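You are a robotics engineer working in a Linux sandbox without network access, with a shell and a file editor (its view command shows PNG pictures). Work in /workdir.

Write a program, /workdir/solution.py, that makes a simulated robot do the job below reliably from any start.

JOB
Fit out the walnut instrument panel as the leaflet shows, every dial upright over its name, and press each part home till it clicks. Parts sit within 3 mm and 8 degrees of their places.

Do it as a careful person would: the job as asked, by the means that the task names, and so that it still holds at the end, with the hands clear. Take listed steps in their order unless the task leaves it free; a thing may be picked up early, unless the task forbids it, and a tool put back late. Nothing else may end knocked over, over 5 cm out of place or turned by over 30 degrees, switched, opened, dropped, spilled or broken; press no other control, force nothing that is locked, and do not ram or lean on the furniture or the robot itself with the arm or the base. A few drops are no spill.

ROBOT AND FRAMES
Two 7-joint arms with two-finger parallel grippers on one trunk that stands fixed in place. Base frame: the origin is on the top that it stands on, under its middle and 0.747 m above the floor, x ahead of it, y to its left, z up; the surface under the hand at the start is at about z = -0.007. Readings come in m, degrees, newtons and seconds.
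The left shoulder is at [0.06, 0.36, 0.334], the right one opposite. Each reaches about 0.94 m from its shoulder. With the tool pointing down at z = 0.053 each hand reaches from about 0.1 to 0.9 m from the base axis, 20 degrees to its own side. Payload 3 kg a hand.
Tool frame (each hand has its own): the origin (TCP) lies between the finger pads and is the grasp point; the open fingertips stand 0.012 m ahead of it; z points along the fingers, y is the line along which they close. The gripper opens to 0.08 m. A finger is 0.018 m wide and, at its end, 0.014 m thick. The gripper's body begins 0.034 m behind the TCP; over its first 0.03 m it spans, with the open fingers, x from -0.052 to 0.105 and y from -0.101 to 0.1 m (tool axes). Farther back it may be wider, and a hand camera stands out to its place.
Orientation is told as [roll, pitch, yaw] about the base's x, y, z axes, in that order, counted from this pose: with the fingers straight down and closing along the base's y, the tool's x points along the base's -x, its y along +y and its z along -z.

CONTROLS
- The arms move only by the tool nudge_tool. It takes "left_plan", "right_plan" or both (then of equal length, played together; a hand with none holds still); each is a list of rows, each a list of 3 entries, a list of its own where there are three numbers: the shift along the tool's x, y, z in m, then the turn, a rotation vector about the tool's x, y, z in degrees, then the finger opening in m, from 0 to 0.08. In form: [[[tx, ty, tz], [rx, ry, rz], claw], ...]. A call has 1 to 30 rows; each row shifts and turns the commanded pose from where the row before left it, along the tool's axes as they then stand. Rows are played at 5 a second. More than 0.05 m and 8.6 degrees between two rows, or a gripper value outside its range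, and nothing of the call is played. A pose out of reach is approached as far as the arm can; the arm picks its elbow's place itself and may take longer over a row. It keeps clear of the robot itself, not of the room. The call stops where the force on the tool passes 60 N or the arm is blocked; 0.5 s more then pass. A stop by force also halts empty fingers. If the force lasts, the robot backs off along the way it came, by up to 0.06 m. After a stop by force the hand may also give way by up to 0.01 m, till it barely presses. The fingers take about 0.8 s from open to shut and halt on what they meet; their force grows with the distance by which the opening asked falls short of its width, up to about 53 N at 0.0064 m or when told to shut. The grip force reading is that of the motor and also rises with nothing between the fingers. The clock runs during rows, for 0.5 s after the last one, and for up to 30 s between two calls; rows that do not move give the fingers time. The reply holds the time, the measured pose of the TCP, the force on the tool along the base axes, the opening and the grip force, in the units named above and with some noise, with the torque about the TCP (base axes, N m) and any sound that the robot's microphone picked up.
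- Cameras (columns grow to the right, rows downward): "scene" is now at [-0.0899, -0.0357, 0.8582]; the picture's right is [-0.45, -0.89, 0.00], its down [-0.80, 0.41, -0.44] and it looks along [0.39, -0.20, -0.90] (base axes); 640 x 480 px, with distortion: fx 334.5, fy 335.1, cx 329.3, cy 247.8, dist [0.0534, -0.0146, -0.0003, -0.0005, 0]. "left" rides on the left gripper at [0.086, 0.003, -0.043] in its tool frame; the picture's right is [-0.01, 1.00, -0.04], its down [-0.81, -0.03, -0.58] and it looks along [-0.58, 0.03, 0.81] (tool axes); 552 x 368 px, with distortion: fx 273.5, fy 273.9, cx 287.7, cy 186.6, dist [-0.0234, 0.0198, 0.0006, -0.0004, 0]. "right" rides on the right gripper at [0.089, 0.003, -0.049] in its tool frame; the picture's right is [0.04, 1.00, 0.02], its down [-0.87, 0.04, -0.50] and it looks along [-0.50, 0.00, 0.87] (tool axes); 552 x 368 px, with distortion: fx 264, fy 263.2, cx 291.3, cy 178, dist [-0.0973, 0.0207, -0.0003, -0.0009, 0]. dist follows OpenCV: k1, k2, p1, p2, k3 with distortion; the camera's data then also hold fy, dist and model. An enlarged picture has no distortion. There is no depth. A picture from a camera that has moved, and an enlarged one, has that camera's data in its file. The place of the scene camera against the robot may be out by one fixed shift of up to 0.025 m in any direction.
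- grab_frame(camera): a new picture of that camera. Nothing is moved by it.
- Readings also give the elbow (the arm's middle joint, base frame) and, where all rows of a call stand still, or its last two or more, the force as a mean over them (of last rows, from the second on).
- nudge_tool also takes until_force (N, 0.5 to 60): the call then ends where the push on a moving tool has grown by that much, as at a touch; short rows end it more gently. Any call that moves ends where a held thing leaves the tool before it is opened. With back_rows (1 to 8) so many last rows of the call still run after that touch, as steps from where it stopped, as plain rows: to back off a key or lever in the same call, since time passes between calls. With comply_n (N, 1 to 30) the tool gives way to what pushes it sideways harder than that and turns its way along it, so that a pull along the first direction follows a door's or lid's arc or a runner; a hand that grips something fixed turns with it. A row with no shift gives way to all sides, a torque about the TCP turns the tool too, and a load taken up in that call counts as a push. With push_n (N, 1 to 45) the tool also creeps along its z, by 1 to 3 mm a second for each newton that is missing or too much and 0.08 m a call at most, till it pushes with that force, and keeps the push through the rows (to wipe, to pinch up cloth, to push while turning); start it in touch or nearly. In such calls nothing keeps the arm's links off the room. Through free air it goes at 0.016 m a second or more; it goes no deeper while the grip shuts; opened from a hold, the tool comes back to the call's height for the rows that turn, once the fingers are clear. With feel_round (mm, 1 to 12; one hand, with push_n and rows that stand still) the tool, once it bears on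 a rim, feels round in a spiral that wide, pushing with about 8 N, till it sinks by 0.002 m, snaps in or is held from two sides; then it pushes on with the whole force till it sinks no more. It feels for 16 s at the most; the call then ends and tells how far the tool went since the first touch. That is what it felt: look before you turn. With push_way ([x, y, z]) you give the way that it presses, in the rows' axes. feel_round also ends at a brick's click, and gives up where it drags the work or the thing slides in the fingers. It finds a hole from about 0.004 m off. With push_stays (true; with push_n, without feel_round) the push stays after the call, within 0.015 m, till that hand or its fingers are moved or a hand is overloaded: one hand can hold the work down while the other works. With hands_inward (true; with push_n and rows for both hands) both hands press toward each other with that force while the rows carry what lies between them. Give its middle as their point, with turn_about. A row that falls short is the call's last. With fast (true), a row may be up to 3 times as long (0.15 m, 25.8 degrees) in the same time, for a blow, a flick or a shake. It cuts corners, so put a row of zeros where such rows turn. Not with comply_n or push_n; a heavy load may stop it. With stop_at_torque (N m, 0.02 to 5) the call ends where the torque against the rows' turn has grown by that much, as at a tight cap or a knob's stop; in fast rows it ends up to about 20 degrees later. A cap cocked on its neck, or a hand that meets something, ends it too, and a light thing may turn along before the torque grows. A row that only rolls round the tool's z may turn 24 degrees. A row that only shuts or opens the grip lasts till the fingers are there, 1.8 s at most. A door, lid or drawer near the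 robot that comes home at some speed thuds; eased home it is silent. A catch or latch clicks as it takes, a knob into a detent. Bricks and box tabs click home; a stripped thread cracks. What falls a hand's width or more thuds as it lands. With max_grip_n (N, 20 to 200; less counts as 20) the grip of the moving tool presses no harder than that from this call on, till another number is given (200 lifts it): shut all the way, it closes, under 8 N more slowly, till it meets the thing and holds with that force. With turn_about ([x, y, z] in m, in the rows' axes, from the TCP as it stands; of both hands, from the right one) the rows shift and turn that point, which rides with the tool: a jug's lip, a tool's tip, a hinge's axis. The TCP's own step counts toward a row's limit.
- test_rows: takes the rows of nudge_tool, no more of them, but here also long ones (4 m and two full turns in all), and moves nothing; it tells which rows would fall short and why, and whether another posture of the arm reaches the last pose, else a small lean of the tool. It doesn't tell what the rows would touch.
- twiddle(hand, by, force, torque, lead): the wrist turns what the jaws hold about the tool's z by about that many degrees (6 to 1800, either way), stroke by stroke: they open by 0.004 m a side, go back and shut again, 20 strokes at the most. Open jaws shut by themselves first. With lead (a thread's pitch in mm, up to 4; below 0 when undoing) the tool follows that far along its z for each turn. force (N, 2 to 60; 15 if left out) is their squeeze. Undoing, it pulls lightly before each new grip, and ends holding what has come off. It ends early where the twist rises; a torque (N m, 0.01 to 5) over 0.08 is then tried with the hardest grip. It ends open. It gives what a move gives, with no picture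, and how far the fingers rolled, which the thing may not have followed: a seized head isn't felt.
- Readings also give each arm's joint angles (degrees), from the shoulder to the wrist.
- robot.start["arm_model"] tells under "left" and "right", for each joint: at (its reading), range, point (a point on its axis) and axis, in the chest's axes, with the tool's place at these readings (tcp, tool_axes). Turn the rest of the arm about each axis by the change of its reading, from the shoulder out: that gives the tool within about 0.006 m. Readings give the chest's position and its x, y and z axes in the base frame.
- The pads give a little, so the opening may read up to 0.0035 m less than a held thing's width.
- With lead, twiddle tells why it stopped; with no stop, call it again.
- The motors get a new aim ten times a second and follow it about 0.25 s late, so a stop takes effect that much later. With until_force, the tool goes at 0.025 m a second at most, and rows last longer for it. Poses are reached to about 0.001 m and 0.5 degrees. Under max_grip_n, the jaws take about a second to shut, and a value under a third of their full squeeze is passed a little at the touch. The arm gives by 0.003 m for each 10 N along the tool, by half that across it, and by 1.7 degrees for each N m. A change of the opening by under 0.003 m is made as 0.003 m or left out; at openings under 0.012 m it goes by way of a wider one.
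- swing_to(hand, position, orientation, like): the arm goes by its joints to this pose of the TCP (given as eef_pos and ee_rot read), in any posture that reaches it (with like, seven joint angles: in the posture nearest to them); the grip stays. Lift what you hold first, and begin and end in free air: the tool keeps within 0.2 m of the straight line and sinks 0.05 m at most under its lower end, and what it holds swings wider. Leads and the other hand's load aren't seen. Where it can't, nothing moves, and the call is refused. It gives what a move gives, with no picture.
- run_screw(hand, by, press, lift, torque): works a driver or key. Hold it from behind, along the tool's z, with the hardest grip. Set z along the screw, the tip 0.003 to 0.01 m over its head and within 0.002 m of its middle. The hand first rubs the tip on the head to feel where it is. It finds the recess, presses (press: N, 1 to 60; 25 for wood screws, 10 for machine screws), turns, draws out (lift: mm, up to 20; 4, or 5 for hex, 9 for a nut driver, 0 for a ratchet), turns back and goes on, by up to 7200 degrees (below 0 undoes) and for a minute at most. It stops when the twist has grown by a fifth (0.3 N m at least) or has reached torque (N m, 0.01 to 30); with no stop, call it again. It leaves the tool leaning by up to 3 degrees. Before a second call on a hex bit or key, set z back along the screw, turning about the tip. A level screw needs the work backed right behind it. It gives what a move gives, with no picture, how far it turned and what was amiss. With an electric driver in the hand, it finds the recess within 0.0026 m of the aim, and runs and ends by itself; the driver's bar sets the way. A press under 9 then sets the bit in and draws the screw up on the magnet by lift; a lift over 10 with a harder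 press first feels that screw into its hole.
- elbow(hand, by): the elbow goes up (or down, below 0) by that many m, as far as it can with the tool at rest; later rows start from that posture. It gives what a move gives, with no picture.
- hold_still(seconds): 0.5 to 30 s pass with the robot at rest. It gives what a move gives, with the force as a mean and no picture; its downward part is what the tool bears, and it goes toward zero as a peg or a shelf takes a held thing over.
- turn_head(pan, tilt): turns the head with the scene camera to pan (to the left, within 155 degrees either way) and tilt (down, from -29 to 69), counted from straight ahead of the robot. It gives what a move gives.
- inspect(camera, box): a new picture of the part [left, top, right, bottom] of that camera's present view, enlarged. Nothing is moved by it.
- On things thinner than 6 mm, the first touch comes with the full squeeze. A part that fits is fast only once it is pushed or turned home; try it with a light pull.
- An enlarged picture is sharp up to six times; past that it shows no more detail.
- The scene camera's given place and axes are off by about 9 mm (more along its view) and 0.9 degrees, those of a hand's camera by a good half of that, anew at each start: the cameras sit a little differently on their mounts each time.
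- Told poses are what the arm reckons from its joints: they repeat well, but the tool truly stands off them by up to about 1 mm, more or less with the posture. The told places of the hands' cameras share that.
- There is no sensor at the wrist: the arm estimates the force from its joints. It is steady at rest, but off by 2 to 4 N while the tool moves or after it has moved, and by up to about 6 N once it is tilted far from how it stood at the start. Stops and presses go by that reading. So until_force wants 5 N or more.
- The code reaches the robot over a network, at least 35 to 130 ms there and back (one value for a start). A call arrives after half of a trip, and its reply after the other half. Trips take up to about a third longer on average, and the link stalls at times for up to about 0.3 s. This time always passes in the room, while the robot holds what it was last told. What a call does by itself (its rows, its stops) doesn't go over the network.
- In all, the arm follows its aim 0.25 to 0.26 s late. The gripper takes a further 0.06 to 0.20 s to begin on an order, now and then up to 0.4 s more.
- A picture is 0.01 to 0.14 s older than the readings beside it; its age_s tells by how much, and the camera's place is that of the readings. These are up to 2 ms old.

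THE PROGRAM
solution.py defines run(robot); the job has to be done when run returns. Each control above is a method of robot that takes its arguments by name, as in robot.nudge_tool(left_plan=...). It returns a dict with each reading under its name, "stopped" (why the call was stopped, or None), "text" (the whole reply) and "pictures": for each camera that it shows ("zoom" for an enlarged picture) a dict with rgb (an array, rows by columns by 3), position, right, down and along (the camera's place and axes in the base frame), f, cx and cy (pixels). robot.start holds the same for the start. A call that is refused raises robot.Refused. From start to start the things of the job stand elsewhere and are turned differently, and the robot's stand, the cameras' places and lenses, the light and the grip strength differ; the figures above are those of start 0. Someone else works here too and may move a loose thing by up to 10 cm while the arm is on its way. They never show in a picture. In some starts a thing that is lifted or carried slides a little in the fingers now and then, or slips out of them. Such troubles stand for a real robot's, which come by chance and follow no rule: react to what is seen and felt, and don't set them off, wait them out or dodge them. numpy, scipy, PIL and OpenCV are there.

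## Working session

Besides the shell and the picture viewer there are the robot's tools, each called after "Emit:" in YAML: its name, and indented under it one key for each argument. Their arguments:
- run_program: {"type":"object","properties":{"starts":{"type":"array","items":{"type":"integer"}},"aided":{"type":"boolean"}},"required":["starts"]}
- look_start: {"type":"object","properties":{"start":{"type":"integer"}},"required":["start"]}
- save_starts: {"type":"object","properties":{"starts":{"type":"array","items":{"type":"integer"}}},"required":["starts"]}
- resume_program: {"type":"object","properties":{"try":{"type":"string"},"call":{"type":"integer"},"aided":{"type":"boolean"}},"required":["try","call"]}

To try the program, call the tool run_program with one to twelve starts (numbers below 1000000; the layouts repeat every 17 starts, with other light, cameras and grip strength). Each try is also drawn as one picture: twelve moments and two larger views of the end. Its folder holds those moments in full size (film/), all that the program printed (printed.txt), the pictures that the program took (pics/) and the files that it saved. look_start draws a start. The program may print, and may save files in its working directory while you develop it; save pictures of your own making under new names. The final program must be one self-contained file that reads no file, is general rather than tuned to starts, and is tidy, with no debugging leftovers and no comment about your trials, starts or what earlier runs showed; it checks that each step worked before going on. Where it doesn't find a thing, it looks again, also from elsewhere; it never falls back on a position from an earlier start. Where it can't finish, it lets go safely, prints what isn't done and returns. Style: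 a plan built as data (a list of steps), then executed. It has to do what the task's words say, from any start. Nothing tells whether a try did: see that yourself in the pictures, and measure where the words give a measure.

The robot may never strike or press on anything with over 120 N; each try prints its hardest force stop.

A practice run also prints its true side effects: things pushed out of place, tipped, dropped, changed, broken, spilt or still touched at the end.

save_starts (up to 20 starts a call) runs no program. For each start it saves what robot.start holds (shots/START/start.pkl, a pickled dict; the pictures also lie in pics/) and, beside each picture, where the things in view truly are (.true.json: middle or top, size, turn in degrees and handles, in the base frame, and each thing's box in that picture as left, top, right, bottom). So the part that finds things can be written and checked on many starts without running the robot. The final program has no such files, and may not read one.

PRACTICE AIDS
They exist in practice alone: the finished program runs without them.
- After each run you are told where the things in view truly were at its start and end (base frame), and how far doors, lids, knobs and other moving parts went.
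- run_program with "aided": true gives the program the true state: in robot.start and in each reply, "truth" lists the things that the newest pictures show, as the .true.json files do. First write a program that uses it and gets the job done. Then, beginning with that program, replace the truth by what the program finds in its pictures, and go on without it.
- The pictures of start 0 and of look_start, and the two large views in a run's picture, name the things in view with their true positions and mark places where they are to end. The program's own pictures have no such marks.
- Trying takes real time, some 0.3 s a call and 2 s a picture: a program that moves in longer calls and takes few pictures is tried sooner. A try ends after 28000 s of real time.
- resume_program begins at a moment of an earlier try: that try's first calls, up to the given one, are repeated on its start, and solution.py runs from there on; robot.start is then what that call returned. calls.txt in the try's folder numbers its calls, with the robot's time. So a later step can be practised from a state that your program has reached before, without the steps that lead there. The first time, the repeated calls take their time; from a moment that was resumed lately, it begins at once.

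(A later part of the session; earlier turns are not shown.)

```bash
cd /workdir && cat dev/src/00_head.py dev/src/05_shapes.py dev/src/10_view.py dev/src/15_limb.py
```

```text
"""Fits out the walnut instrument panel in the order of the leaflet."""

import itertools
from dataclasses import dataclass

import cv2
import numpy as np
from scipy import ndimage
from scipy.optimize import least_squares, linear_sum_assignment
from scipy.spatial import cKDTree
from scipy.spatial.transform import Rotation, Slerp

MM = 0.001
UP = np.array([0.0, 0.0, 1.0])
HANDS = ("left", "right")
SIDE = {"left": 1, "right": -1}
FINGERS_DOWN = np.diag([-1.0, 1.0, -1.0])


class Trouble(Exception):
    """Something did not go as it should; the message says what."""


def turn_z(degrees):
    c, s = np.cos(np.radians(degrees)), np.sin(np.radians(degrees))
    return np.array([[c, -s, 0], [s, c, 0], [0, 0, 1]])


def turn_about(vector):
    return Rotation.from_rotvec(vector).as_matrix()


def tool_axes(yaw=0.0, pitch=0.0, roll=0.0):
    return Rotation.from_euler("xyz", [roll, pitch, yaw], degrees=True).as_matrix() @ FINGERS_DOWN


def tool_angles(axes):
    """Yaw, pitch and roll."""
    return Rotation.from_matrix(axes @ FINGERS_DOWN).as_euler("xyz", degrees=True)[::-1]


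def raised(pose, height):
    return pose[0] + height * UP, pose[1]


def moved(points, pose):
    return pose[0] + points @ pose[1].T


def composed(outer, inner):
    return moved(inner[0], outer), outer[1] @ inner[1]


def inverted(pose):
    return -pose[0] @ pose[1], pose[1].T


def spun(pose, degrees):
    return pose[0], pose[1] @ turn_z(degrees)


def apart(first, second):
    """The distance as seen from above."""
    return np.linalg.norm((first - second)[..., :2], axis=-1)


def bearing(vector):
    return np.degrees(np.arctan2(vector[..., 1], vector[..., 0]))


def wrap(degrees, period=360.0):
    return (degrees + period / 2) % period - period / 2


def unit(vectors):
    return vectors / np.maximum(np.linalg.norm(vectors, axis=-1, keepdims=True), 1e-12)


# ---------------------------------------------------------------- the kit
# Measures of the kit are nominal millimetres; all of them share one scale, which is measured.
# A part's own origin is the middle of its top; z points up and y to the top of its dial.

CHROME, BLACK, WHITE, CREAM = (150, 150, 150), (50, 50, 52), (205, 205, 195), (215, 212, 180)
RED, ORANGE, YELLOW, GREEN, BLUE = (195, 52, 55), (215, 110, 45), (200, 170, 45), (55, 145, 65), (55, 105, 200)
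MAT, WOOD = (80, 100, 82), (165, 135, 88)
DIAL_FACE = -1.2


@dataclass(eq=False)
class Piece:
    """A convex solid given by points on it, or a flat patch given by its corners in order."""
    points: np.ndarray
    colour: tuple
    flat: bool = False


def arc(radius, height, first=0.0, last=350.0, count=36):
    angles = np.radians(np.linspace(first, last, count))
    return np.column_stack([radius * np.cos(angles), radius * np.sin(angles), np.full(count, height)])


def corners(width, length, height, middle=0.0):
    return np.array([[x * width / 2, middle + y * length / 2, height] for x, y in ((1, 1), (-1, 1), (-1, -1), (1, -1))])


def lathed(colour, *rings):
    return Piece(np.vstack([arc(*ring) for ring in rings]), colour)


def boxed(colour, *levels):
    return Piece(np.vstack([corners(*level) for level in levels]), colour)


def stroke(colour, angle, inner, outer, width):
    """A radial line on a dial."""
    return Piece(corners(width, outer - inner, DIAL_FACE, (inner + outer) / 2) @ turn_z(angle - 90).T, colour)


@dataclass(eq=False)
class Kind:
    """How a part looks and how it is handled. The pieces go from the bottom up."""
    name: str
    pieces: list
    radius: float               # half its width between the fingers
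    length: float               # from its top to its foot
    stands: float               # its top over the table, as it is laid out
    seated: float               # its top over the panel, once it is home
    holds: tuple                # how far below its top the fingertips may reach, the surest hold first
    symmetry: float = 0.0       # the turn after which it looks the same; 0 for a round part
    mouth: float = 0.0          # how far over the panel its seat begins
    clicks: bool = True         # whether its seat has a catch; the choke pull slides freely in its ferrule
    tint: tuple = None          # the colour that tells it from its like, and how far up its face that shows
    ground: tuple = MAT
    cues: tuple = ("shade",)    # what it is known by, beside its edges

    @property
    def points(self):
        return np.vstack([piece.points for piece in self.pieces])

    @property
    def stem(self):
        """How far it goes into its seat."""
        return self.length + self.mouth - self.seated

    @property
    def head(self):
        """The pieces that show when its stem is in a hole."""
        return [piece for piece in self.pieces if piece.points[:, 2].min() > self.mouth - self.seated - 12]


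def dial(name, length, marks, **looks):
    case = [lathed((85, 80, 40), (26, -10), (26, 3 - length), (24, -length)),
            lathed((70, 80, 70), (29, -10), (29, -2), (27.8, 0)), lathed(CHROME, (27.8, 0)), lathed(BLACK, (25, 0))]
    return Kind(name, [*case, *marks, lathed(CHROME, (3, DIAL_FACE))], 29, length, length, 10, (21, 12), 360, **looks)


def gauge(name, length, colour):
    band = Piece(np.vstack([arc(18, DIAL_FACE, 15, 165, 21), arc(12.2, DIAL_FACE, 165, 15, 21)]), colour, flat=True)
    ticks = [stroke(WHITE, angle, 18.8, 22.5, 0.8) for angle in range(15, 166, 15)]
    word = stroke((130, 130, 125), 270, 7.3, 12.7, min(23, 5.5 * len(name)))
    return dial(f"{name} gauge", length, [band, *ticks, word], tint=(colour, 15), cues=("shade", "cast"))


def clock(length):
    ticks = [stroke(BLACK, angle, 18.8 if angle % 90 else 16.8, 22.5, 0.8) for angle in range(0, 360, 30)]
    hands = [stroke(BLACK, 30, 0, 18.3, 1.2), stroke(BLACK, 145, 0, 12, 1.2)]
    word = stroke((160, 158, 138), 270, 7.6, 12.4, 23)
    return dial("clock", length, [lathed(CREAM, (24.2, DIAL_FACE)), *ticks, *hands, word])


def jewel(name, colour):
    pieces = [lathed(BLACK, (5.5, -14), (5.5, -32.6), (4.3, -34)), lathed(CHROME, (9, -14), (9, -10.3)),
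              lathed(colour, (8.4, -10), (8.4, -4.2), (7.4, -2), (5.5, -0.6), (3, 0))]
    return Kind(f"{name} jewel", pieces, 9, 34, 42, 14, (12.5,), tint=(colour, 0), ground=WOOD, cues=("cast",))


def rocker(name, colour, **looks):
    pieces = [boxed(BLACK, (18, 28, -13), (18, 28, -31.5), (15, 25, -33)),
              boxed(BLACK, (21, 32, -13), (23, 34, -12), (23, 34, -5), (21, 32, -4)),
              boxed(colour, (16, 26, -4), (16, 26, 0)),
              *(boxed(WHITE, (9, 1.4, -0.5, middle)) for middle in (-9.6, 9.6))]
    return Kind(f"{name} rocker", pieces, 11.5, 33, 33, 13, (20, 13), 180, **looks)


def block(name, width, length, height):
    return Kind(f"{name} block", [boxed(WOOD, (width, length, 0))], length / 2, height, height, 0, 0, 180)


FERRULE = Kind("choke ferrule", [lathed(CHROME, (7, -8.8), (7, -25.6), (6, -26.8)), lathed(CHROME, (11, -8.8), (11, -0.4)),
                                 lathed(CHROME, (10.5, 0)), lathed(BLACK, (3.25, 0))], 11, 26.8, 49, 9, (7.5,), ground=WOOD)
PULL = Kind("choke pull", [lathed(CHROME, (3, -16), (3, -47), (2, -48)), lathed(CREAM, (7, -16), (11, -11), (11, -2.5), (9, -0.3)),
                           lathed(CREAM, (9, -0.3))], 11, 48, 56, 25, (14.3,), mouth=9, clicks=False, ground=WOOD)
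KNOB = Kind("knob", [lathed(BLACK, (12.8, -17.8), (12.8, -2)), lathed(CHROME, (11.7, -1.7), (6, -0.3))],
            13, 17.8, 17.8, 21, (15.5,), mouth=14)
FUEL, OIL, CLOCK, WATER, VOLTS = (gauge("fuel", 40, YELLOW), gauge("oil", 48, GREEN), clock(56),
                                  gauge("water", 44, BLUE), gauge("volts", 52, RED))
GREEN_JEWEL, BLACK_ROCKER = jewel("green", GREEN), rocker("black", (75, 75, 78))
JEWELS = [GREEN_JEWEL, jewel("red", RED), jewel("blue", BLUE), jewel("yellow", YELLOW), jewel("orange", ORANGE), GREEN_JEWEL]
JEWEL_BLOCK, CHOKE_BLOCK = block("jewel", 130, 80, 28), block("choke", 80, 40, 40)
BLOCK_HOLES = {JEWEL_BLOCK: [(-45, 20, 0), (0, 20, 0), (45, 20, 0)], CHOKE_BLOCK: [(20, 0, 0)]}
BLOCK_HOLDS = {JEWEL_BLOCK: JEWELS, CHOKE_BLOCK: [FERRULE, PULL]}
ROCKERS = [BLACK_ROCKER, rocker("red", (150, 55, 62), tint=(RED, 0), cues=("shade", "cast")), BLACK_ROCKER, BLACK_ROCKER]


# ---------------------------------------------------------------- pictures

def look_up(image, pixels):
    """Bilinear samples of an image at an array of (column, row) places."""
    flat = np.clip(pixels.reshape(-1, 2), -1e4, 1e4).astype(np.float32)
    padded = np.vstack([flat, np.zeros((512 - len(flat) % 512, 2), np.float32)]).reshape(-1, 512, 2)
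    values = cv2.remap(image, padded, None, cv2.INTER_LINEAR, borderMode=cv2.BORDER_REPLICATE)
    return values.reshape(-1, *image.shape[2:])[:len(flat)].reshape(pixels.shape[:-1] + image.shape[2:])


class Lens:
    """A hand camera at one pose. `mount` is the measured error of its told place (shift, turn)."""

    def __init__(self, picture, mount):
        self.told_position = np.array(picture["position"], float)
        told = np.column_stack([picture["right"], picture["down"], picture["along"]])
        self.told_axes = Rotation.from_matrix(told).as_matrix()
        self.focal = np.array([picture["f"], picture.get("fy", picture["f"])])
        self.middle = np.array([picture["cx"], picture["cy"]])
        self.distortion = np.array(picture.get("dist", np.zeros(5)), float)
        self.size = np.array(picture["rgb"].shape[1::-1])
        self.correct(mount)

    def correct(self, mount):
        self.position = self.told_position + self.told_axes @ mount[:3]
        self.axes = self.told_axes @ turn_about(mount[3:])

    def distort(self, plain):
        k1, k2, p1, p2, k3 = self.distortion
        x, y = plain[..., 0], plain[..., 1]
        r2 = np.minimum(x * x + y * y, 2.5)
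        gain = 1 + r2 * (k1 + r2 * (k2 + r2 * k3))
        return np.stack([x * gain + 2 * p1 * x * y + p2 * (r2 + 2 * x * x),
                         y * gain + 2 * p2 * x * y + p1 * (r2 + 2 * y * y)], -1)

    def project(self, points):
        local = (points - self.position) @ self.axes
        plain = local[..., :2] / np.maximum(local[..., 2:], 1e-4)
        return (self.distort(plain) if self.distortion.any() else plain) * self.focal + self.middle

    def rays(self, pixels):
        """Directions through pixels, scaled to one metre along the camera's axis."""
        seen = (pixels - self.middle) / self.focal
        plain = seen
        for _ in range(12 if self.distortion.any() else 0):
            plain = plain + seen - self.distort(plain)
        return np.concatenate([plain, np.ones_like(plain[..., :1])], -1) @ self.axes.T

    def on_level(self, pixels, height):
        rays = self.rays(pixels)
        return self.position + rays * (height - self.position[2]) / rays[..., 2:]

    def pixel_size(self, point):
        return float((point - self.position) @ self.axes[:, 2] / self.focal[0])


class View(Lens):
    """A picture together with its camera and the state of the hand that took it."""

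    def __init__(self, picture, mount, hand, tool, opening):
        super().__init__(picture, mount)
        self.rgb, self.hand, self.tool, self.opening = picture["rgb"], hand, tool, opening

    def past_fingers(self, directions):
        position, axes = self.tool
        eye, rays = (self.position - position) @ axes, directions @ axes
        crossing = eye + rays * (eye[0] - 0.01) / np.maximum(-rays[..., :1], 1e-6)
        return (crossing[..., 2] > 0.017) | (np.abs(crossing[..., 1]) < 0.38 * self.opening - 0.003)

    def frames(self, points, margin=3):
        pixels = self.project(points)
        return ((pixels > margin) & (pixels < self.size - 1 - margin)).all(-1)

    def shows(self, points, margin=3):
        between = np.abs((points - self.tool[0]) @ self.tool[1][:, 1]) < self.opening / 2
        return self.frames(points, margin) & (between | self.past_fingers(points - self.position))

    def smooth(self, blur):
        return cv2.GaussianBlur(self.rgb.astype(np.float32), (0, 0), blur)

    def colours(self, points, blur=0.5):
        return look_up(self.smooth(blur), self.project(points))


def circle(radius, height=0.0, count=48):
    """An outline: rows of a point and the direction of the line there."""
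    angle = np.linspace(0, 2 * np.pi, count, endpoint=False)
    c, s, zero = np.cos(angle), np.sin(angle), np.zeros(count)
    return np.column_stack([radius * c, radius * s, zero + height, -s, c, zero])


def rectangle(width, length, height=0.0, count=12):
    along = np.linspace(-0.38, 0.38, count)
    rows = [[t * width, side * length, height, 1, 0, 0] for side in (-0.5, 0.5) for t in along]
    rows += [[side * width, t * length, height, 0, 1, 0] for side in (-0.5, 0.5) for t in along]
    return np.array(rows)


def placed(outline, origin, axes, scale):
    """An outline given in nominal millimetres, set into the room."""
    return np.hstack([origin + outline[:, :3] @ axes.T * scale * MM, outline[:, 3:] @ axes.T])


class Edges:
    """Finds outlines in a view by the steps of colour along them."""

    def __init__(self, view, blur=1.0):
        self.view = view
        self.image = view.smooth(blur)

    def drawn(self, outline):
        """The pixels of an outline and their normals."""
        pixels = self.view.project(outline[..., :3])
        along = unit(self.view.project(outline[..., :3] + 1e-4 * outline[..., 3:]) - pixels)
        return pixels, along[..., ::-1] * [1, -1]

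    def strength(self, pixels, normals):
        step = look_up(self.image, pixels + normals) - look_up(self.image, pixels - normals)
        return np.linalg.norm(step, axis=-1)

    def support(self, pixels, normals):
        """How well a line lies on edges, from 0 to 1."""
        power = self.strength(pixels, normals) ** 2
        return (power / (power + 12.0 ** 2)).mean(-1)

    def slide(self, outline, reach):
        """The shift in pixels that lays the outline best on edges, and how well it lies (0 to 1)."""
        pixels, normals = self.drawn(outline)
        steps = np.arange(-np.ceil(reach), np.ceil(reach) + 1)
        shifts = np.stack(np.meshgrid(steps, steps), -1).reshape(-1, 1, 2)
        scores = self.support(pixels + shifts, normals)
        return shifts[scores.argmax(), 0], float(scores.max())

    def nearest(self, pixels, normals, reach):
        """Per point: how far along its normal the nearest clear edge lies, and a weight for it."""
        steps = np.arange(-reach, reach + 0.01, 0.5)
        profile = self.strength(pixels[:, None] + steps[:, None] * normals[:, None], normals[:, None])
        left, mid, right = profile[:, :-4], profile[:, 2:-2], profile[:, 4:]
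        peaks = (mid >= profile[:, 1:-3]) & (mid > profile[:, 3:-1]) & (2 * mid > left + right)
        merit = peaks * mid ** 2 / (mid ** 2 + 12.0 ** 2) * np.exp(-(steps[2:-2] / reach) ** 2)
        at = np.arange(len(pixels)), merit.argmax(1)
        bend = np.maximum(2 * mid[at] - left[at] - right[at], 1e-6)
        return steps[2:-2][at[1]] + np.clip((right[at] - left[at]) / (2 * bend), -0.5, 0.5), merit[at]

    def centre(self, outline, middle, reach):
        """The pixel at which the middle of a closed outline is seen, and the share of it found."""
        shift, _ = self.slide(outline, reach)
        pixels, normals = self.drawn(outline)
        normals = normals * np.sign(((pixels - pixels.mean(0)) * normals).sum(1))[:, None]
        offsets, weights = self.nearest(pixels + shift, normals, 3.5)
        design = np.column_stack([normals, np.ones(len(normals))])
        fit = np.zeros(3)
        for spread in (1.5, 0.8, 0.5, 0.5):
            trust = np.sqrt(weights) / (1 + ((offsets - design @ fit) / spread) ** 2)
            fit = np.linalg.lstsq(design * trust[:, None], offsets * trust, rcond=1e-2)[0]
        share = np.mean((weights > 0.2) & (np.abs(offsets - design @ fit) < 0.8))
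        return self.view.project(middle) + shift + fit[:2], float(share)


# ---------------------------------------------------------------- kinematics

class Limb:
    """One arm's geometry: the posture with the elbow up in which it reaches a pose of the tool."""

    def __init__(self, model, chest):
        points = np.array(model["point"]) + chest
        self.joint_axes = unit(np.array(model["axis"]))
        self.at, self.limits = np.array(model["at"]), np.array(model["range"])
        self.shoulder = points[0]
        self.upper, self.fore = np.linalg.norm(points[3] - points[0]), np.linalg.norm(points[4] - points[3])
        self.upper_skew = np.arccos(abs(self.joint_axes[2] @ unit(points[3] - points[0])))
        self.fore_skew = np.arccos(abs(self.joint_axes[4] @ unit(points[4] - points[3])))
        tool = np.array(model["tool_axes"])
        wrist = (points[4] - chest - model["tcp"]) @ tool
        self.length, self.offset = -wrist[2], np.hypot(*wrist[:2])
        self.tool_x = tool[:, 0]
        lines = self.lines(points[3], points[4], unit(tool[:, :2] @ wrist[:2]), tool[:, 2])
        self.signs = np.sign(np.sum(lines * self.joint_axes[1:], -1))[:, None]

    def lines(self, elbow, wrist, outward, along):
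        """The directions of joints two to seven in a posture."""
        upper, fore = unit(elbow - self.shoulder), unit(elbow - wrist)
        hinge = unit(np.cross(upper, wrist - elbow))
        upper = upper * np.cos(self.upper_skew) - np.cross(hinge, upper) * np.sin(self.upper_skew)
        fore = fore * np.cos(self.fore_skew) + np.cross(hinge, fore) * np.sin(self.fore_skew)
        second = unit(np.cross(UP, upper) + 1e-3 * hinge)
        return np.array([second * np.sign(second @ hinge), upper, hinge, fore, np.cross(along, outward), along])

    def joints_for(self, lines, tool_x):
        wanted = np.vstack([lines * self.signs, tool_x])
        known = np.vstack([self.joint_axes, self.tool_x])
        turns = []
        for index in range(7):
            axis, now, then = known[index], known[index + 1], wanted[index]
            turns.append(np.arctan2(np.cross(now, then) @ axis, now @ then))
            known = known @ turn_about(axis * turns[-1]).T
        middle = self.limits.mean(1)
        return middle + wrap(self.at + np.degrees(turns) - middle)

    def flange(self, pose):
        return pose[0] - self.length * pose[1][:, 2]

    def drawn_in(self, pose, radius):
        """The pose shifted till the flange is no farther than this from the shoulder."""
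        out = (self.flange(pose) - self.shoulder) * [1, 1, 0]
        return pose[0] + unit(out) * min(np.linalg.norm(out), radius) - out, pose[1]

    def posture(self, pose):
        """The elbow, the wrist and the joint angles, or None where the pose is out of easy reach."""
        axes = pose[1]
        swivel = np.radians(np.arange(0, 360, 2.0))[:, None]
        outward = np.cos(swivel) * axes[:, 0] + np.sin(swivel) * axes[:, 1]
        wrist = self.flange(pose) + self.offset * outward
        span = np.linalg.norm(self.shoulder - wrist, axis=1, keepdims=True)
        back = (self.shoulder - wrist) / span
        corner = np.arccos(np.clip((span ** 2 + self.fore ** 2 - self.upper ** 2) / (2 * span * self.fore), -1, 1))
        flat, steep = np.sum(back * outward, 1, keepdims=True), -back @ axes[:, 2:]
        cosine = np.cos(corner + self.fore_skew) / np.hypot(flat, steep)
        rise = np.arctan2(steep, flat) + np.arccos(np.clip(cosine, -1, 1))
        fore = np.cos(rise) * outward - np.sin(rise) * axes[:, 2]
        aside = unit(fore - back * np.sum(fore * back, 1, keepdims=True))
        elbow = wrist + self.fore * (np.cos(corner) * back + np.sin(corner) * aside)
        upright = np.sum(aside * unit(UP - back * back[:, 2:]), 1)
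        usable = (np.abs(cosine) < 1) & (span > 0.226) & (span < self.upper + self.fore - 0.012) & (flat > 0)
        merit = np.where(usable[:, 0], upright, -1)
        best = merit.argmax()
        if merit[best] < 0.85:
            return None
        lines = self.lines(elbow[best], wrist[best], outward[best], axes[:, 2])
        return elbow[best], wrist[best], self.joints_for(lines, axes[:, 0])

    def slack(self, joints):
        """How far each joint is from its nearer stop, in degrees."""
        return np.minimum(joints - self.limits[:, 0], self.limits[:, 1] - joints)
```

```bash
cd /workdir && cat dev/src/20_arms.py dev/src/30_panel.py dev/src/32_fit.py dev/src/33_search.py
```

```text
# ---------------------------------------------------------------- arms

OPEN = 0.08
TOUCH = 8.0
SIGHT = np.array([-0.375, 0.0, 0.927])      # tool axes: the middle of what a hand camera sees past the fingers


class Arms:
    """Moves the hands along straight lines and takes their pictures."""

    def __init__(self, robot):
        self.robot = robot
        self.reading = robot.start
        self.aim = {hand: self.pose(hand) for hand in HANDS}
        self.opening = dict.fromkeys(HANDS, OPEN)
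        self.clicks = 0
        self.mount = {hand: np.zeros(6) for hand in HANDS}
        chest = np.array(robot.start["chest position"])
        self.limb = {hand: Limb(robot.start["arm_model"][hand], chest) for hand in HANDS}
        self.eye = {}
        for hand in HANDS:
            position, axes = self.pose(hand)
            self.eye[hand] = (robot.start["pictures"][hand]["position"] - position) @ axes

    def pose(self, hand):
        roll, pitch, yaw = self.reading[f"{hand}_ee_rot"]
        return np.array(self.reading[f"{hand}_eef_pos"]), tool_axes(yaw, pitch, roll)

    def joints(self, hand):
        return np.array(self.reading[f"{hand}_joint angles"])

    def width(self, hand):
        return self.reading[f"{hand}_grip_width"]

    def force(self, hand):
        return np.array(self.reading[f"{hand}_contact_force"])

    def heard(self, word):
        return word in self.reading["text"]

    def row(self, hand, start, end):
        shift, turn = composed(inverted(start), end)
        return [shift.tolist(), Rotation.from_matrix(turn).as_rotvec(degrees=True).tolist(), self.opening[hand]]

    def rows(self, hand, legs, step):
        """Rows that lead along the legs (a pose or a list of poses each), easing in and out of each."""
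        rows = []
        now = self.aim[hand]
        for leg in legs:
            points, frames = map(np.array, zip(now, *(leg if isinstance(leg, list) else [leg])))
            turns = Rotation.from_matrix(frames)
            lengths = np.maximum(np.linalg.norm(np.diff(points, axis=0), axis=1) / step,
                                 np.degrees((turns[:-1].inv() * turns[1:]).magnitude()) / 8.0)
            marks = np.r_[0, np.cumsum(lengths + 1e-6)]
            shares = np.ones(1) if marks[-1] < 0.6 else np.r_[0.5, np.ones(int(marks[-1])), 0.5]
            for mark in np.minimum(np.cumsum(shares) / shares.sum(), 1) * marks[-1]:
                pose = np.array([np.interp(mark, marks, column) for column in points.T]), Slerp(marks, turns)(mark).as_matrix()
                rows.append(self.row(hand, now, pose))
                now = pose
        return rows

    def rest(self, hand, count):
        return [[[0.0] * 3, [0.0] * 3, self.opening[hand]]] * count

    def play(self, hand, rows, goal=None, **options):
        """Plays rows and keeps track of the commanded pose; tells whether they ran through."""
        for first in range(0, len(rows), 30):
            self.reading = self.robot.nudge_tool(**{f"{hand}_plan": rows[first:first + 30]}, **options)
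            self.clicks += self.heard("snap")
            if self.reading["stopped"] or self.heard("out of reach"):
                self.aim[hand] = self.pose(hand)
                return False
        position, axes = self.aim[hand] = self.pose(hand)
        if goal is not None and np.linalg.norm(position - goal[0]) < 3 * MM:
            turn = Rotation.from_matrix(axes.T @ goal[1]).as_rotvec()
            self.aim[hand] = (position + goal[0]) / 2, axes @ turn_about(turn / 2)
        return True

    def move(self, hand, *legs, step=0.045, settle=0, **options):
        goal = legs[-1][-1] if isinstance(legs[-1], list) else legs[-1]
        return self.play(hand, self.rows(hand, legs, step) + self.rest(hand, settle), goal, **options)

    def feel(self, hand, *legs, step=0.003, force=TOUCH):
        """Moves slowly and stops at a touch; tells how far above its goal the tool stayed."""
        self.move(hand, *legs, step=step, until_force=force)
        return self.pose(hand)[0][2] - legs[-1][0][2]

    def feel_round(self, hand, width):
        """Bears down lightly and circles till what the hand holds sinks in."""
        self.play(hand, self.rest(hand, 2), push_n=TOUCH, feel_round=width, push_way=(-UP @ self.aim[hand][1]).tolist())

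    def grip(self, hand, opening):
        self.opening[hand] = opening
        self.play(hand, self.rest(hand, 1), self.aim[hand])

    def reaches(self, hand, poses):
        rows = [self.row(hand, *pair) for pair in zip([self.aim[hand], *poses], poses)]
        return "every row is in reach" in self.robot.test_rows(**{f"{hand}_plan": rows})["text"]

    def raise_elbow(self, hand, tolerance):
        """Brings the elbow back up where it has sagged to one side."""
        posture = self.limb[hand].posture(self.aim[hand])
        if posture is not None and np.linalg.norm(posture[0] - self.reading[f"{hand}_elbow"]) > tolerance:
            self.reading = self.robot.elbow(hand=hand, by=0.3)
            self.aim[hand] = self.pose(hand)

    def work_free(self, hand):
        """Leads an arm that cannot go on up and out, by the steepest way that is open."""
        self.reading = self.robot.elbow(hand=hand, by=0.3)
        position, axes = self.aim[hand] = self.pose(hand)
        for aside in (np.zeros(3), *arc(0.01, 0, 0, 315, 8), *arc(0.03, 0, 0, 315, 8)):
            poses = [(position + aside + height * UP, axes) for height in (0.01, 0.15)]
            if self.reaches(hand, poses):
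                self.feel(hand, *poses, force=20)
                return

    def swing(self, hand, pose):
        """Goes to a pose by the joints, into the posture with the elbow up."""
        self.reading = self.robot.swing_to(hand=hand, position=pose[0].tolist(), orientation=tool_angles(pose[1])[::-1].tolist(),
                                           like=self.limb[hand].posture(pose)[2].tolist())
        self.aim[hand] = self.pose(hand)

    def sighting(self, hand, target, distance, axes):
        """The pose from which the hand's camera sees the target at this distance."""
        return target - axes @ (self.eye[hand] + distance * SIGHT), axes

    def picture(self, hand):
        return self.noted(hand, self.robot.grab_frame(camera=hand)["pictures"][hand])

    def enlarged(self, hand, points):
        """An enlarged picture that holds these points."""
        start = self.robot.start
        lens = Lens(start["pictures"][hand], self.mount[hand])
        roll, pitch, yaw = start[f"{hand}_ee_rot"]
        position, axes = self.pose(hand)
        pixels = lens.project((points - position) @ axes @ tool_axes(yaw, pitch, roll).T + start[f"{hand}_eef_pos"])
        pixels = np.clip(pixels, 0, lens.size)
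        half = np.maximum(np.ptp(pixels, axis=0), lens.size / 6) / 2
        middle = np.clip((pixels.min(0) + pixels.max(0)) / 2, half, lens.size - half)
        box = [int(round(edge)) for edge in (*(middle - half), *(middle + half))]
        return self.noted(hand, self.robot.inspect(camera=hand, box=box)["pictures"]["zoom"])

    def noted(self, hand, picture):
        return View(picture, self.mount[hand], hand, self.pose(hand), self.width(hand))


# ---------------------------------------------------------------- the panel
# On the panel, u runs to the right, v towards the dials' tops and w up from its face.

PANEL_SIZE = (440, 170)
PANEL_HEIGHT = 70.6
DIAL_SEATS = [(u, 46) for u in (-152, -76, 0, 76, 152)]
JEWEL_SEATS = [(u, -8) for u in (-190, -114, -38, 38, 114, 190)]
ROCKER_SEATS = [(u, -53) for u in (-114, -57, 57, 114)]
CHOKE_SEAT = (0, -53)
KNOB_SEATS = [(-174, -53), (174, -53)]
HOLES = {**dict.fromkeys(DIAL_SEATS, circle(26.25)), **dict.fromkeys(JEWEL_SEATS, circle(5.75, count=32)),
         **dict.fromkeys(ROCKER_SEATS, rectangle(18.9, 28.5, count=10)), CHOKE_SEAT: circle(7.25, count=32)}


@dataclass
class Panel:
    origin: np.ndarray
    yaw: float
    scale: float

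    @property
    def table(self):
        return self.origin[2] - PANEL_HEIGHT * self.scale * MM

    def at(self, u, v, w=0.0):
        local = np.stack(np.broadcast_arrays(u, v, w), -1)
        return self.origin + local @ turn_z(self.yaw).T * self.scale * MM

    def local(self, points):
        return (points - self.origin) @ turn_z(self.yaw) / (self.scale * MM)

    def covers(self, points, margin=0.0):
        return (np.abs(self.local(points)[..., :2]) < np.array(PANEL_SIZE) / 2 + margin).all(-1)

    def rim(self, seat):
        return placed(HOLES[seat], self.at(*seat), turn_z(self.yaw), self.scale)


def level_grid(x_range, y_range, height, cell):
    x, y = np.meshgrid(np.arange(*x_range, cell), np.arange(*y_range, cell), indexing="ij")
    return np.stack([x, y, np.full_like(x, height)], -1)


def spot_panel(view):
    """The panel's rough place in one view, by the red of its wood round the dials' holes, and a score."""
    cell, height = 0.003, 0.065
    grid = level_grid((0.0, 0.75), (-0.85, 0.85), height, cell)
    colours = view.colours(grid, 0.8)
    red = (colours[..., 0] - colours[..., 1]) / (colours[..., 0] + colours[..., 1] + 10)
    red = np.clip(red - cv2.GaussianBlur(red, (0, 0), 12), -0.05, 0.05) * view.shows(grid)
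    red = (red + np.random.default_rng(0).normal(0, 0.003, red.shape)).astype(np.float32)
    window = level_grid((-0.15, 0.15), (-0.27, 0.27), 0.0, cell)
    best = (-1.0, None)
    for yaw, scale in itertools.product(np.arange(-114, -65, 2.0), np.arange(0.86, 1.17, 0.025)):
        u, v, _ = np.moveaxis(Panel(np.zeros(3), yaw, scale).local(window), -1, 0)
        wood = (np.abs(u) < PANEL_SIZE[0] / 2) & (np.abs(v) < PANEL_SIZE[1] / 2)
        for seat in DIAL_SEATS:
            wood &= np.hypot(u - seat[0], v - seat[1]) > 25
        wood = wood.astype(np.float32)
        scores = cv2.matchTemplate(red, wood - cv2.GaussianBlur(wood, (0, 0), 12), cv2.TM_CCOEFF_NORMED)
        at = np.unravel_index(scores.argmax(), scores.shape)
        if scores[at] > best[0]:
            best = float(scores[at]), Panel(grid[at] - window[0, 0], yaw, scale)
    return best


def sight_holes(view, panel, doubt):
    """Where the view shows each hole, given a panel whose place may be out by `doubt` metres."""
    seats = [seat for seat in HOLES if view.shows(panel.rim(seat)[:, :3], 6).all()]
    if len(seats) < 3:
        return []
    edges = Edges(view)
    middle = np.mean([panel.at(*seat) for seat in seats], 0)
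    size = view.pixel_size(middle)
    shift, _ = Edges(view, 1.5).slide(np.vstack([panel.rim(seat)[::2] for seat in seats]), min(doubt / size, 36))
    offset = view.on_level(view.project(middle) + shift, middle[2]) - middle
    near = Panel(panel.origin + offset, panel.yaw, panel.scale)
    found = [(seat, *edges.centre(near.rim(seat), near.at(*seat), 1 + doubt / size / 5)) for seat in seats]
    return [(seat, pixel) for seat, pixel, share in found if share > 0.5]


def adjust(panel, mounts, views, doubt):
    """Fits the panel's place and scale and the cameras' mounts to the holes that the views show."""
    sightings = [(view, sight_holes(view, panel, doubt)) for view in views]
    sightings = [(view, *map(np.array, zip(*found))) for view, found in sightings if found]
    if not sightings:
        raise Trouble("the panel's holes cannot be made out")

    def unpack(values):
        return Panel(values[:3], values[3], values[4]), dict(zip(HANDS, values[5:].reshape(2, 6)))

    def misses(values):
        trial, mount = unpack(values)
        result = [values[5:] / np.tile([0.02] * 3 + [0.04] * 3, 2), [(values[2] - 0.065) / 0.1]]
        for view, seats, pixels in sightings:
            view.correct(mount[view.hand])
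            points = trial.at(*seats.T)
            size = view.pixel_size(points.mean(0)) / MM
            result.append(((view.project(points) - pixels) * size / np.hypot(1, size)).ravel())
        return np.concatenate(result)

    start = np.r_[panel.origin, panel.yaw, panel.scale, mounts["left"], mounts["right"]]
    fit = least_squares(misses, start, loss="soft_l1", f_scale=0.2, x_scale="jac")
    fit = least_squares(misses, fit.x, loss="cauchy", f_scale=0.3, x_scale="jac")
    panel, found = unpack(fit.x)
    mounts.update(found)
    for view in views:
        view.correct(mounts[view.hand])
    hands = np.concatenate([[view.hand] * 2 * len(seats) for view, seats, _ in sightings])
    good = np.abs(fit.fun[13:]) < 0.5
    return panel, {hand: int(good[hands == hand].sum() // 2) for hand in HANDS}


# ---------------------------------------------------------------- measuring a part

def polygon(piece, pixels):
    """Which of a piece's points make up its outline in a picture, in order."""
    return np.arange(len(pixels)) if piece.flat else cv2.convexHull(pixels.astype(np.float32), returnPoints=False).ravel()


def fill(image, pixels, value):
    cv2.fillPoly(image, [np.round(16 * np.clip(pixels, -2000, 2000)).astype(np.int32)], value, shift=4)


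def far_to_near(pieces, level):
    """The pieces in the order in which they cover each other, for an eye at this level of the part."""
    above = [piece for piece in pieces if piece.points[:, 2].min() > level]
    return above[::-1] + [piece for piece in pieces if piece not in above]


def projected(pieces, pose, scale, view):
    """Each piece with the corners of its outline, from the farthest to the nearest."""
    for piece in far_to_near(pieces, moved(view.position, inverted(pose))[2] / (scale * MM)):
        points = moved(piece.points * scale * MM, pose)
        yield piece, points[polygon(piece, view.project(points))]


def visible_outline(pieces, pose, scale, view):
    """Rows of a point and a direction along the edges of a part that the view shows."""
    covered = np.zeros(view.size[::-1], np.uint8)
    rows = []
    for _, points in list(projected(pieces, pose, scale, view))[::-1]:
        sides = np.roll(points, -1, 0) - points
        marks = np.r_[0, np.cumsum(np.linalg.norm(sides, axis=1))]
        along = np.arange(0.4 * MM, marks[-1], 1.2 * MM)
        side = np.searchsorted(marks, along) - 1
        samples = points[side] + unit(sides[side]) * (along - marks[side])[:, None]
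        rows.append(np.hstack([samples, unit(sides[side])])[look_up(covered, view.project(samples)) == 0])
        fill(covered, view.project(points), 255)
    outline = np.vstack(rows)
    return outline[view.shows(outline[:, :3])]


class Fitting:
    """Lays the outline of a part on the edges in some views.

    A change of pose has six numbers: millimetres along the frame's axes, then degrees about them.
    """

    def __init__(self, pieces, scale, views, frame):
        self.pieces, self.scale, self.frame = pieces, scale, frame
        self.edges = [Edges(view, 1.2) for view in views]

    def changed(self, pose, change):
        return pose[0] + self.frame @ change[:3] * MM, turn_about(self.frame @ np.radians(change[3:])) @ pose[1]

    def outlines(self, pose):
        outlines = [(edges, visible_outline(self.pieces, pose, self.scale, edges.view)) for edges in self.edges]
        return [(edges, outline) for edges, outline in outlines if len(outline) > 20]

    def support(self, pose, changes):
        """How well the outline lies on edges after each of these changes."""
        shifts = changes[:, None, :3] @ self.frame.T * MM
        turns = turn_about(np.radians(changes[:, 3:]) @ self.frame.T).transpose(0, 2, 1)
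        total = np.zeros(len(changes))
        for edges, outline in self.outlines(pose):
            outline = outline[::len(outline) // 250 + 1]
            trials = np.concatenate([pose[0] + shifts + (outline[:, :3] - pose[0]) @ turns, outline[:, 3:] @ turns], -1)
            total += edges.support(*edges.drawn(trials))
        return total / len(self.edges)

    def misses(self, pose, reach):
        """Per point of the outline: how many pixels off its edge lies, a weight, and how a change moves it."""
        rows = [np.zeros((1, 8))]
        for edges, outline in self.outlines(pose):
            pixels, normals = edges.drawn(outline)
            local = moved(outline[:, :3], inverted(pose))
            slopes = [((edges.view.project(moved(local, self.changed(pose, change))) - pixels) * normals).sum(1) / 0.01
                      for change in 0.01 * np.eye(6)]
            rows.append(np.column_stack([*edges.nearest(pixels, normals, reach), *slopes]))
        rows = np.vstack(rows)
        return rows[:, 0], rows[:, 1], rows[:, 2:]


def measure(pieces, guess, scale, views, reach, frame=np.eye(3)):
    """The pose in which the pieces fit the views best, up to a change of `reach` from the guess, and the share found."""
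    fitting, reach = Fitting(pieces, scale, views, frame), np.array(reach, float)
    state = np.zeros(6)
    stride = max(1.5 * min(view.pixel_size(guess[0]) for view in views) / MM, 0.3, reach[:3].min() / 8)
    for steps in (np.array([stride] * 3 + [0] * 3), np.array([0] * 3 + [max(1, reach[3:].min() / 5)] * 3)):
        spans = [np.arange(-(span // step), span // step + 1) * step if step and span >= 2 else [0.0]
                 for span, step in zip(reach, steps)]
        changes = np.array(list(itertools.product(*spans)))
        doubt = 0.02 * (((state + changes) / (reach + 1e-3)) ** 2).sum(1)
        state = state + changes[np.argmax(fitting.support(fitting.changed(guess, state), changes) - doubt)]
    prior = 1 / (reach / 6 + 1e-4) ** 2
    for pixel_reach in (6, 4, 3, 3):
        offsets, weights, slopes = fitting.misses(fitting.changed(guess, state), pixel_reach)
        change = np.zeros(6)
        for _ in range(4):
            trust = weights / (1 + ((offsets - slopes @ change) / (pixel_reach / 4)) ** 2)
            change = np.linalg.solve((slopes.T * trust) @ slopes + np.diag(prior), (slopes.T * trust) @ offsets - prior * state)
        state = state + change
    return fitting.changed(guess, state), float(np.mean((weights > 0.15) & (np.abs(offsets - slopes @ change) < 1.5)))




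# ---------------------------------------------------------------- finding the parts

CELL = 1.25     # nominal millimetres in a cell of a map of the bench
CHANNELS = {"shade": slice(0, 1), "cast": slice(1, 4), "edge": slice(4, 6), "colour": slice(6, 9)}


def hue(colours):
    red, green, blue = np.moveaxis(np.array(colours, float), -1, 0)
    return np.degrees(np.arctan2(np.sqrt(3) * (green - blue), 2 * red - green - blue))


def traits(colours):
    """Per cell, whatever the light: the fine shading, the colour's cast and the direction of an edge."""
    light = cv2.GaussianBlur(np.log(colours + 25), (0, 0), 0.6)
    grey = light.mean(-1)
    down, across = np.gradient(light, axis=(0, 1))
    a, b, mixed = (down * down).sum(-1), (across * across).sum(-1), (down * across).sum(-1)
    edge = np.dstack([a - b, 2 * mixed]) / (a + b + 0.06 ** 2)[..., None]
    return np.dstack([grey - cv2.GaussianBlur(grey, (0, 0), 2.5), light - grey[..., None], edge, colours]).astype(np.float32)


def painted(kind, yaw):
    """A part as seen from straight above, with four pixels to a cell."""
    half = int(np.hypot(*kind.points[:, :2].T).max() / CELL) + 3
    image = np.full((8 * half + 4, 8 * half + 4, 3), kind.ground, np.uint8)
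    for piece in kind.pieces:
        pixels = ((piece.points @ turn_z(yaw).T)[:, 1::-1] / CELL + half) * 4 + 1.5
        fill(image, pixels[polygon(piece, pixels)], piece.colour)
    return image


def dial_turned(kind, pose, scale, view):
    """The pose of a dial turned so that its printing agrees with the view, and how well it agrees."""
    def detail(colours):
        light = ndimage.gaussian_filter1d(np.log(colours + 25.0), 1.5, axis=1, mode="wrap")
        return unit((light - ndimage.gaussian_filter1d(light, 60, axis=1, mode="wrap")).reshape(-1)).reshape(light.shape)

    rings = np.array([arc(radius, DIAL_FACE, 0, 359.5, 720) for radius in np.arange(7, 22.6, 0.5)])
    image = painted(kind, 0)
    printed = detail(look_up(cv2.GaussianBlur(image, (0, 0), 0.8), rings[..., 1::-1] * 4 / CELL + (len(image) - 1) / 2))
    seen = detail(view.colours(moved(rings * scale * MM, pose)))
    agreement = np.fft.irfft((np.fft.rfft(seen, axis=1) * np.fft.rfft(printed, axis=1).conj()).sum((0, 2)))
    return spun(pose, agreement.argmax() / 2), float(agreement.max())


def portrait(kind, yaw):
    small = cv2.resize(painted(kind, yaw), None, fx=0.25, fy=0.25, interpolation=cv2.INTER_AREA).astype(np.float32)
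    return traits(cv2.GaussianBlur(small, (0, 0), 0.5))


def bench_map(views, grid):
    """The traits on a level grid, mostly from the views that look straight down on each cell."""
    total, weights = 0.0, 1e-12
    for view in views:
        weight = ndimage.binary_erosion(view.shows(grid), iterations=2) * unit(view.position - grid)[..., 2] ** 30
        total, weights = total + traits(view.colours(grid, 0.6)) * weight[..., None], weights + weight[..., None]
    return (total / weights).astype(np.float32)


def likeness(bench, pattern, cues):
    """How well a portrait matches the map round each cell, up to about 1."""
    def match(channels, method):
        return cv2.matchTemplate(bench[..., channels].copy(), pattern[..., channels].copy(), method)

    scores = [match(CHANNELS[cue], cv2.TM_CCOEFF_NORMED) for cue in cues]
    scores.append(np.tanh(1.2 * match(CHANNELS["edge"], cv2.TM_CCORR) / np.sum(pattern[..., CHANNELS["edge"]] ** 2)))
    return np.pad(np.prod(np.maximum(scores, 0), 0) ** (1 / len(scores)), len(pattern) // 2)


def sightings(kind, bench, grid, count=14):
    """The places where a part of this kind may stand, as (score, middle of its top, turn on the grid)."""
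    yaws = np.arange(0, max(kind.symmetry, 1), 12.0)
    scores = np.array([likeness(bench, portrait(kind, yaw), kind.cues) for yaw in yaws])
    best = scores.max(0)
    peaks = np.argwhere((best == ndimage.maximum_filter(best, 15)) & (best > 0.3))
    found = []
    for peak in sorted(map(tuple, peaks), key=lambda peak: -best[peak])[:count]:
        score, yaw = best[peak], yaws[scores[:, peak[0], peak[1]].argmax()]
        if kind.tint:
            row, column = np.round(peak + turn_z(yaw)[:2, 1] * kind.tint[1] / CELL).astype(int)
            colour = bench[row - 2:row + 3, column - 2:column + 3, CHANNELS["colour"]].mean((0, 1))
            score *= np.exp(-(wrap(hue(colour) - hue(kind.tint[0])) / 60) ** 2)
        found.append((float(score), grid[peak], yaw))
    return sorted(found, key=lambda sighting: -sighting[0])


@dataclass(eq=False)
class Part:
    kind: Kind
    pose: tuple     # the middle of its top, and its axes

    def body(self, scale):
        return moved(self.kind.points * scale * MM, self.pose)


def located(part, scale, views, reach):
    """The true pose of a part that stands within `reach` millimetres of its supposed place, and how sure that is."""
    kind = part.kind
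    pose, share = measure(kind.head, part.pose, scale, views, (*reach, 0, 0, 10 * (kind.symmetry == 180)))
    if kind.symmetry == 360:
        pose, agreement = dial_turned(kind, pose, scale, views[0])
        share = min(share, agreement)
    return pose, share


def best_view(views, point):
    """The view that looks most steeply down on a point."""
    ring = point + arc(0.03, 0, count=8)
    return max(views, key=lambda view: view.shows(ring).mean() + unit(view.position - point)[2])


def find_parts(kinds, views, panel, u_range, v_range, known):
    """Parts that stand in a region and are not yet known, one for each entry of `kinds` as far as they are seen."""
    plane = level_grid(u_range, v_range, 0, CELL)
    seen = []
    for height in {kind.stands for kind in kinds}:
        grid = panel.at(plane[..., 0], plane[..., 1], height - 2 - PANEL_HEIGHT)
        bench = bench_map(views, grid)
        for kind in {kind for kind in kinds if kind.stands == height}:
            seen += [(score, Part(kind, (top + 2 * panel.scale * MM * UP, turn_z(panel.yaw + yaw))))
                     for score, top, yaw in sightings(kind, bench, grid) if not panel.covers(top, 10)
                     and all(apart(top, part.pose[0]) > part.kind.radius * MM for part in known)]
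    sites, scores, choices = [], np.zeros((len(kinds), len(seen))), {}
    for score, part in sorted(seen, key=lambda sighting: -sighting[0]):
        site = next((index for index, first in enumerate(sites)
                     if apart(first.pose[0], part.pose[0]) < max(first.kind.radius, part.kind.radius, 15) * MM), len(sites))
        sites += [part] * (site == len(sites))
        for row, kind in enumerate(kinds):
            if kind is part.kind and score > max(scores[row, site], 0.4):
                scores[row, site], choices[row, site] = score, part
    parts = [choices[pair] for pair in zip(*linear_sum_assignment(-scores)) if pair in choices]
    for part in parts:
        part.pose, _ = located(part, panel.scale, [best_view(views, part.pose[0])], (2.5, 2.5, 0))
    return parts


def find_blocks(parts, views, panel):
    """The wooden blocks in which these parts stand, by their outlines."""
    blocks = {}
    for kind, holes in BLOCK_HOLES.items():
        tops = [np.r_[part.pose[0][:2], panel.table + kind.stands * panel.scale * MM]
                for part in parts if part.kind in BLOCK_HOLDS[kind]]
        if tops:
            view, outline = best_view(views, np.mean(tops, 0)), rectangle(*np.ptp(kind.points, axis=0)[:2])
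            poses = [(top - axes @ hole * panel.scale * MM, axes)
                     for axes in map(turn_z, np.arange(0, 360, 1.5)) for top in tops for hole in holes]
            edges = Edges(view, 1.5)
            support = edges.support(*edges.drawn(np.array([placed(outline, *pose, panel.scale) for pose in poses])))
            if support.max() > 0.4:
                blocks[kind] = Part(kind, poses[support.argmax()])
    return blocks
```

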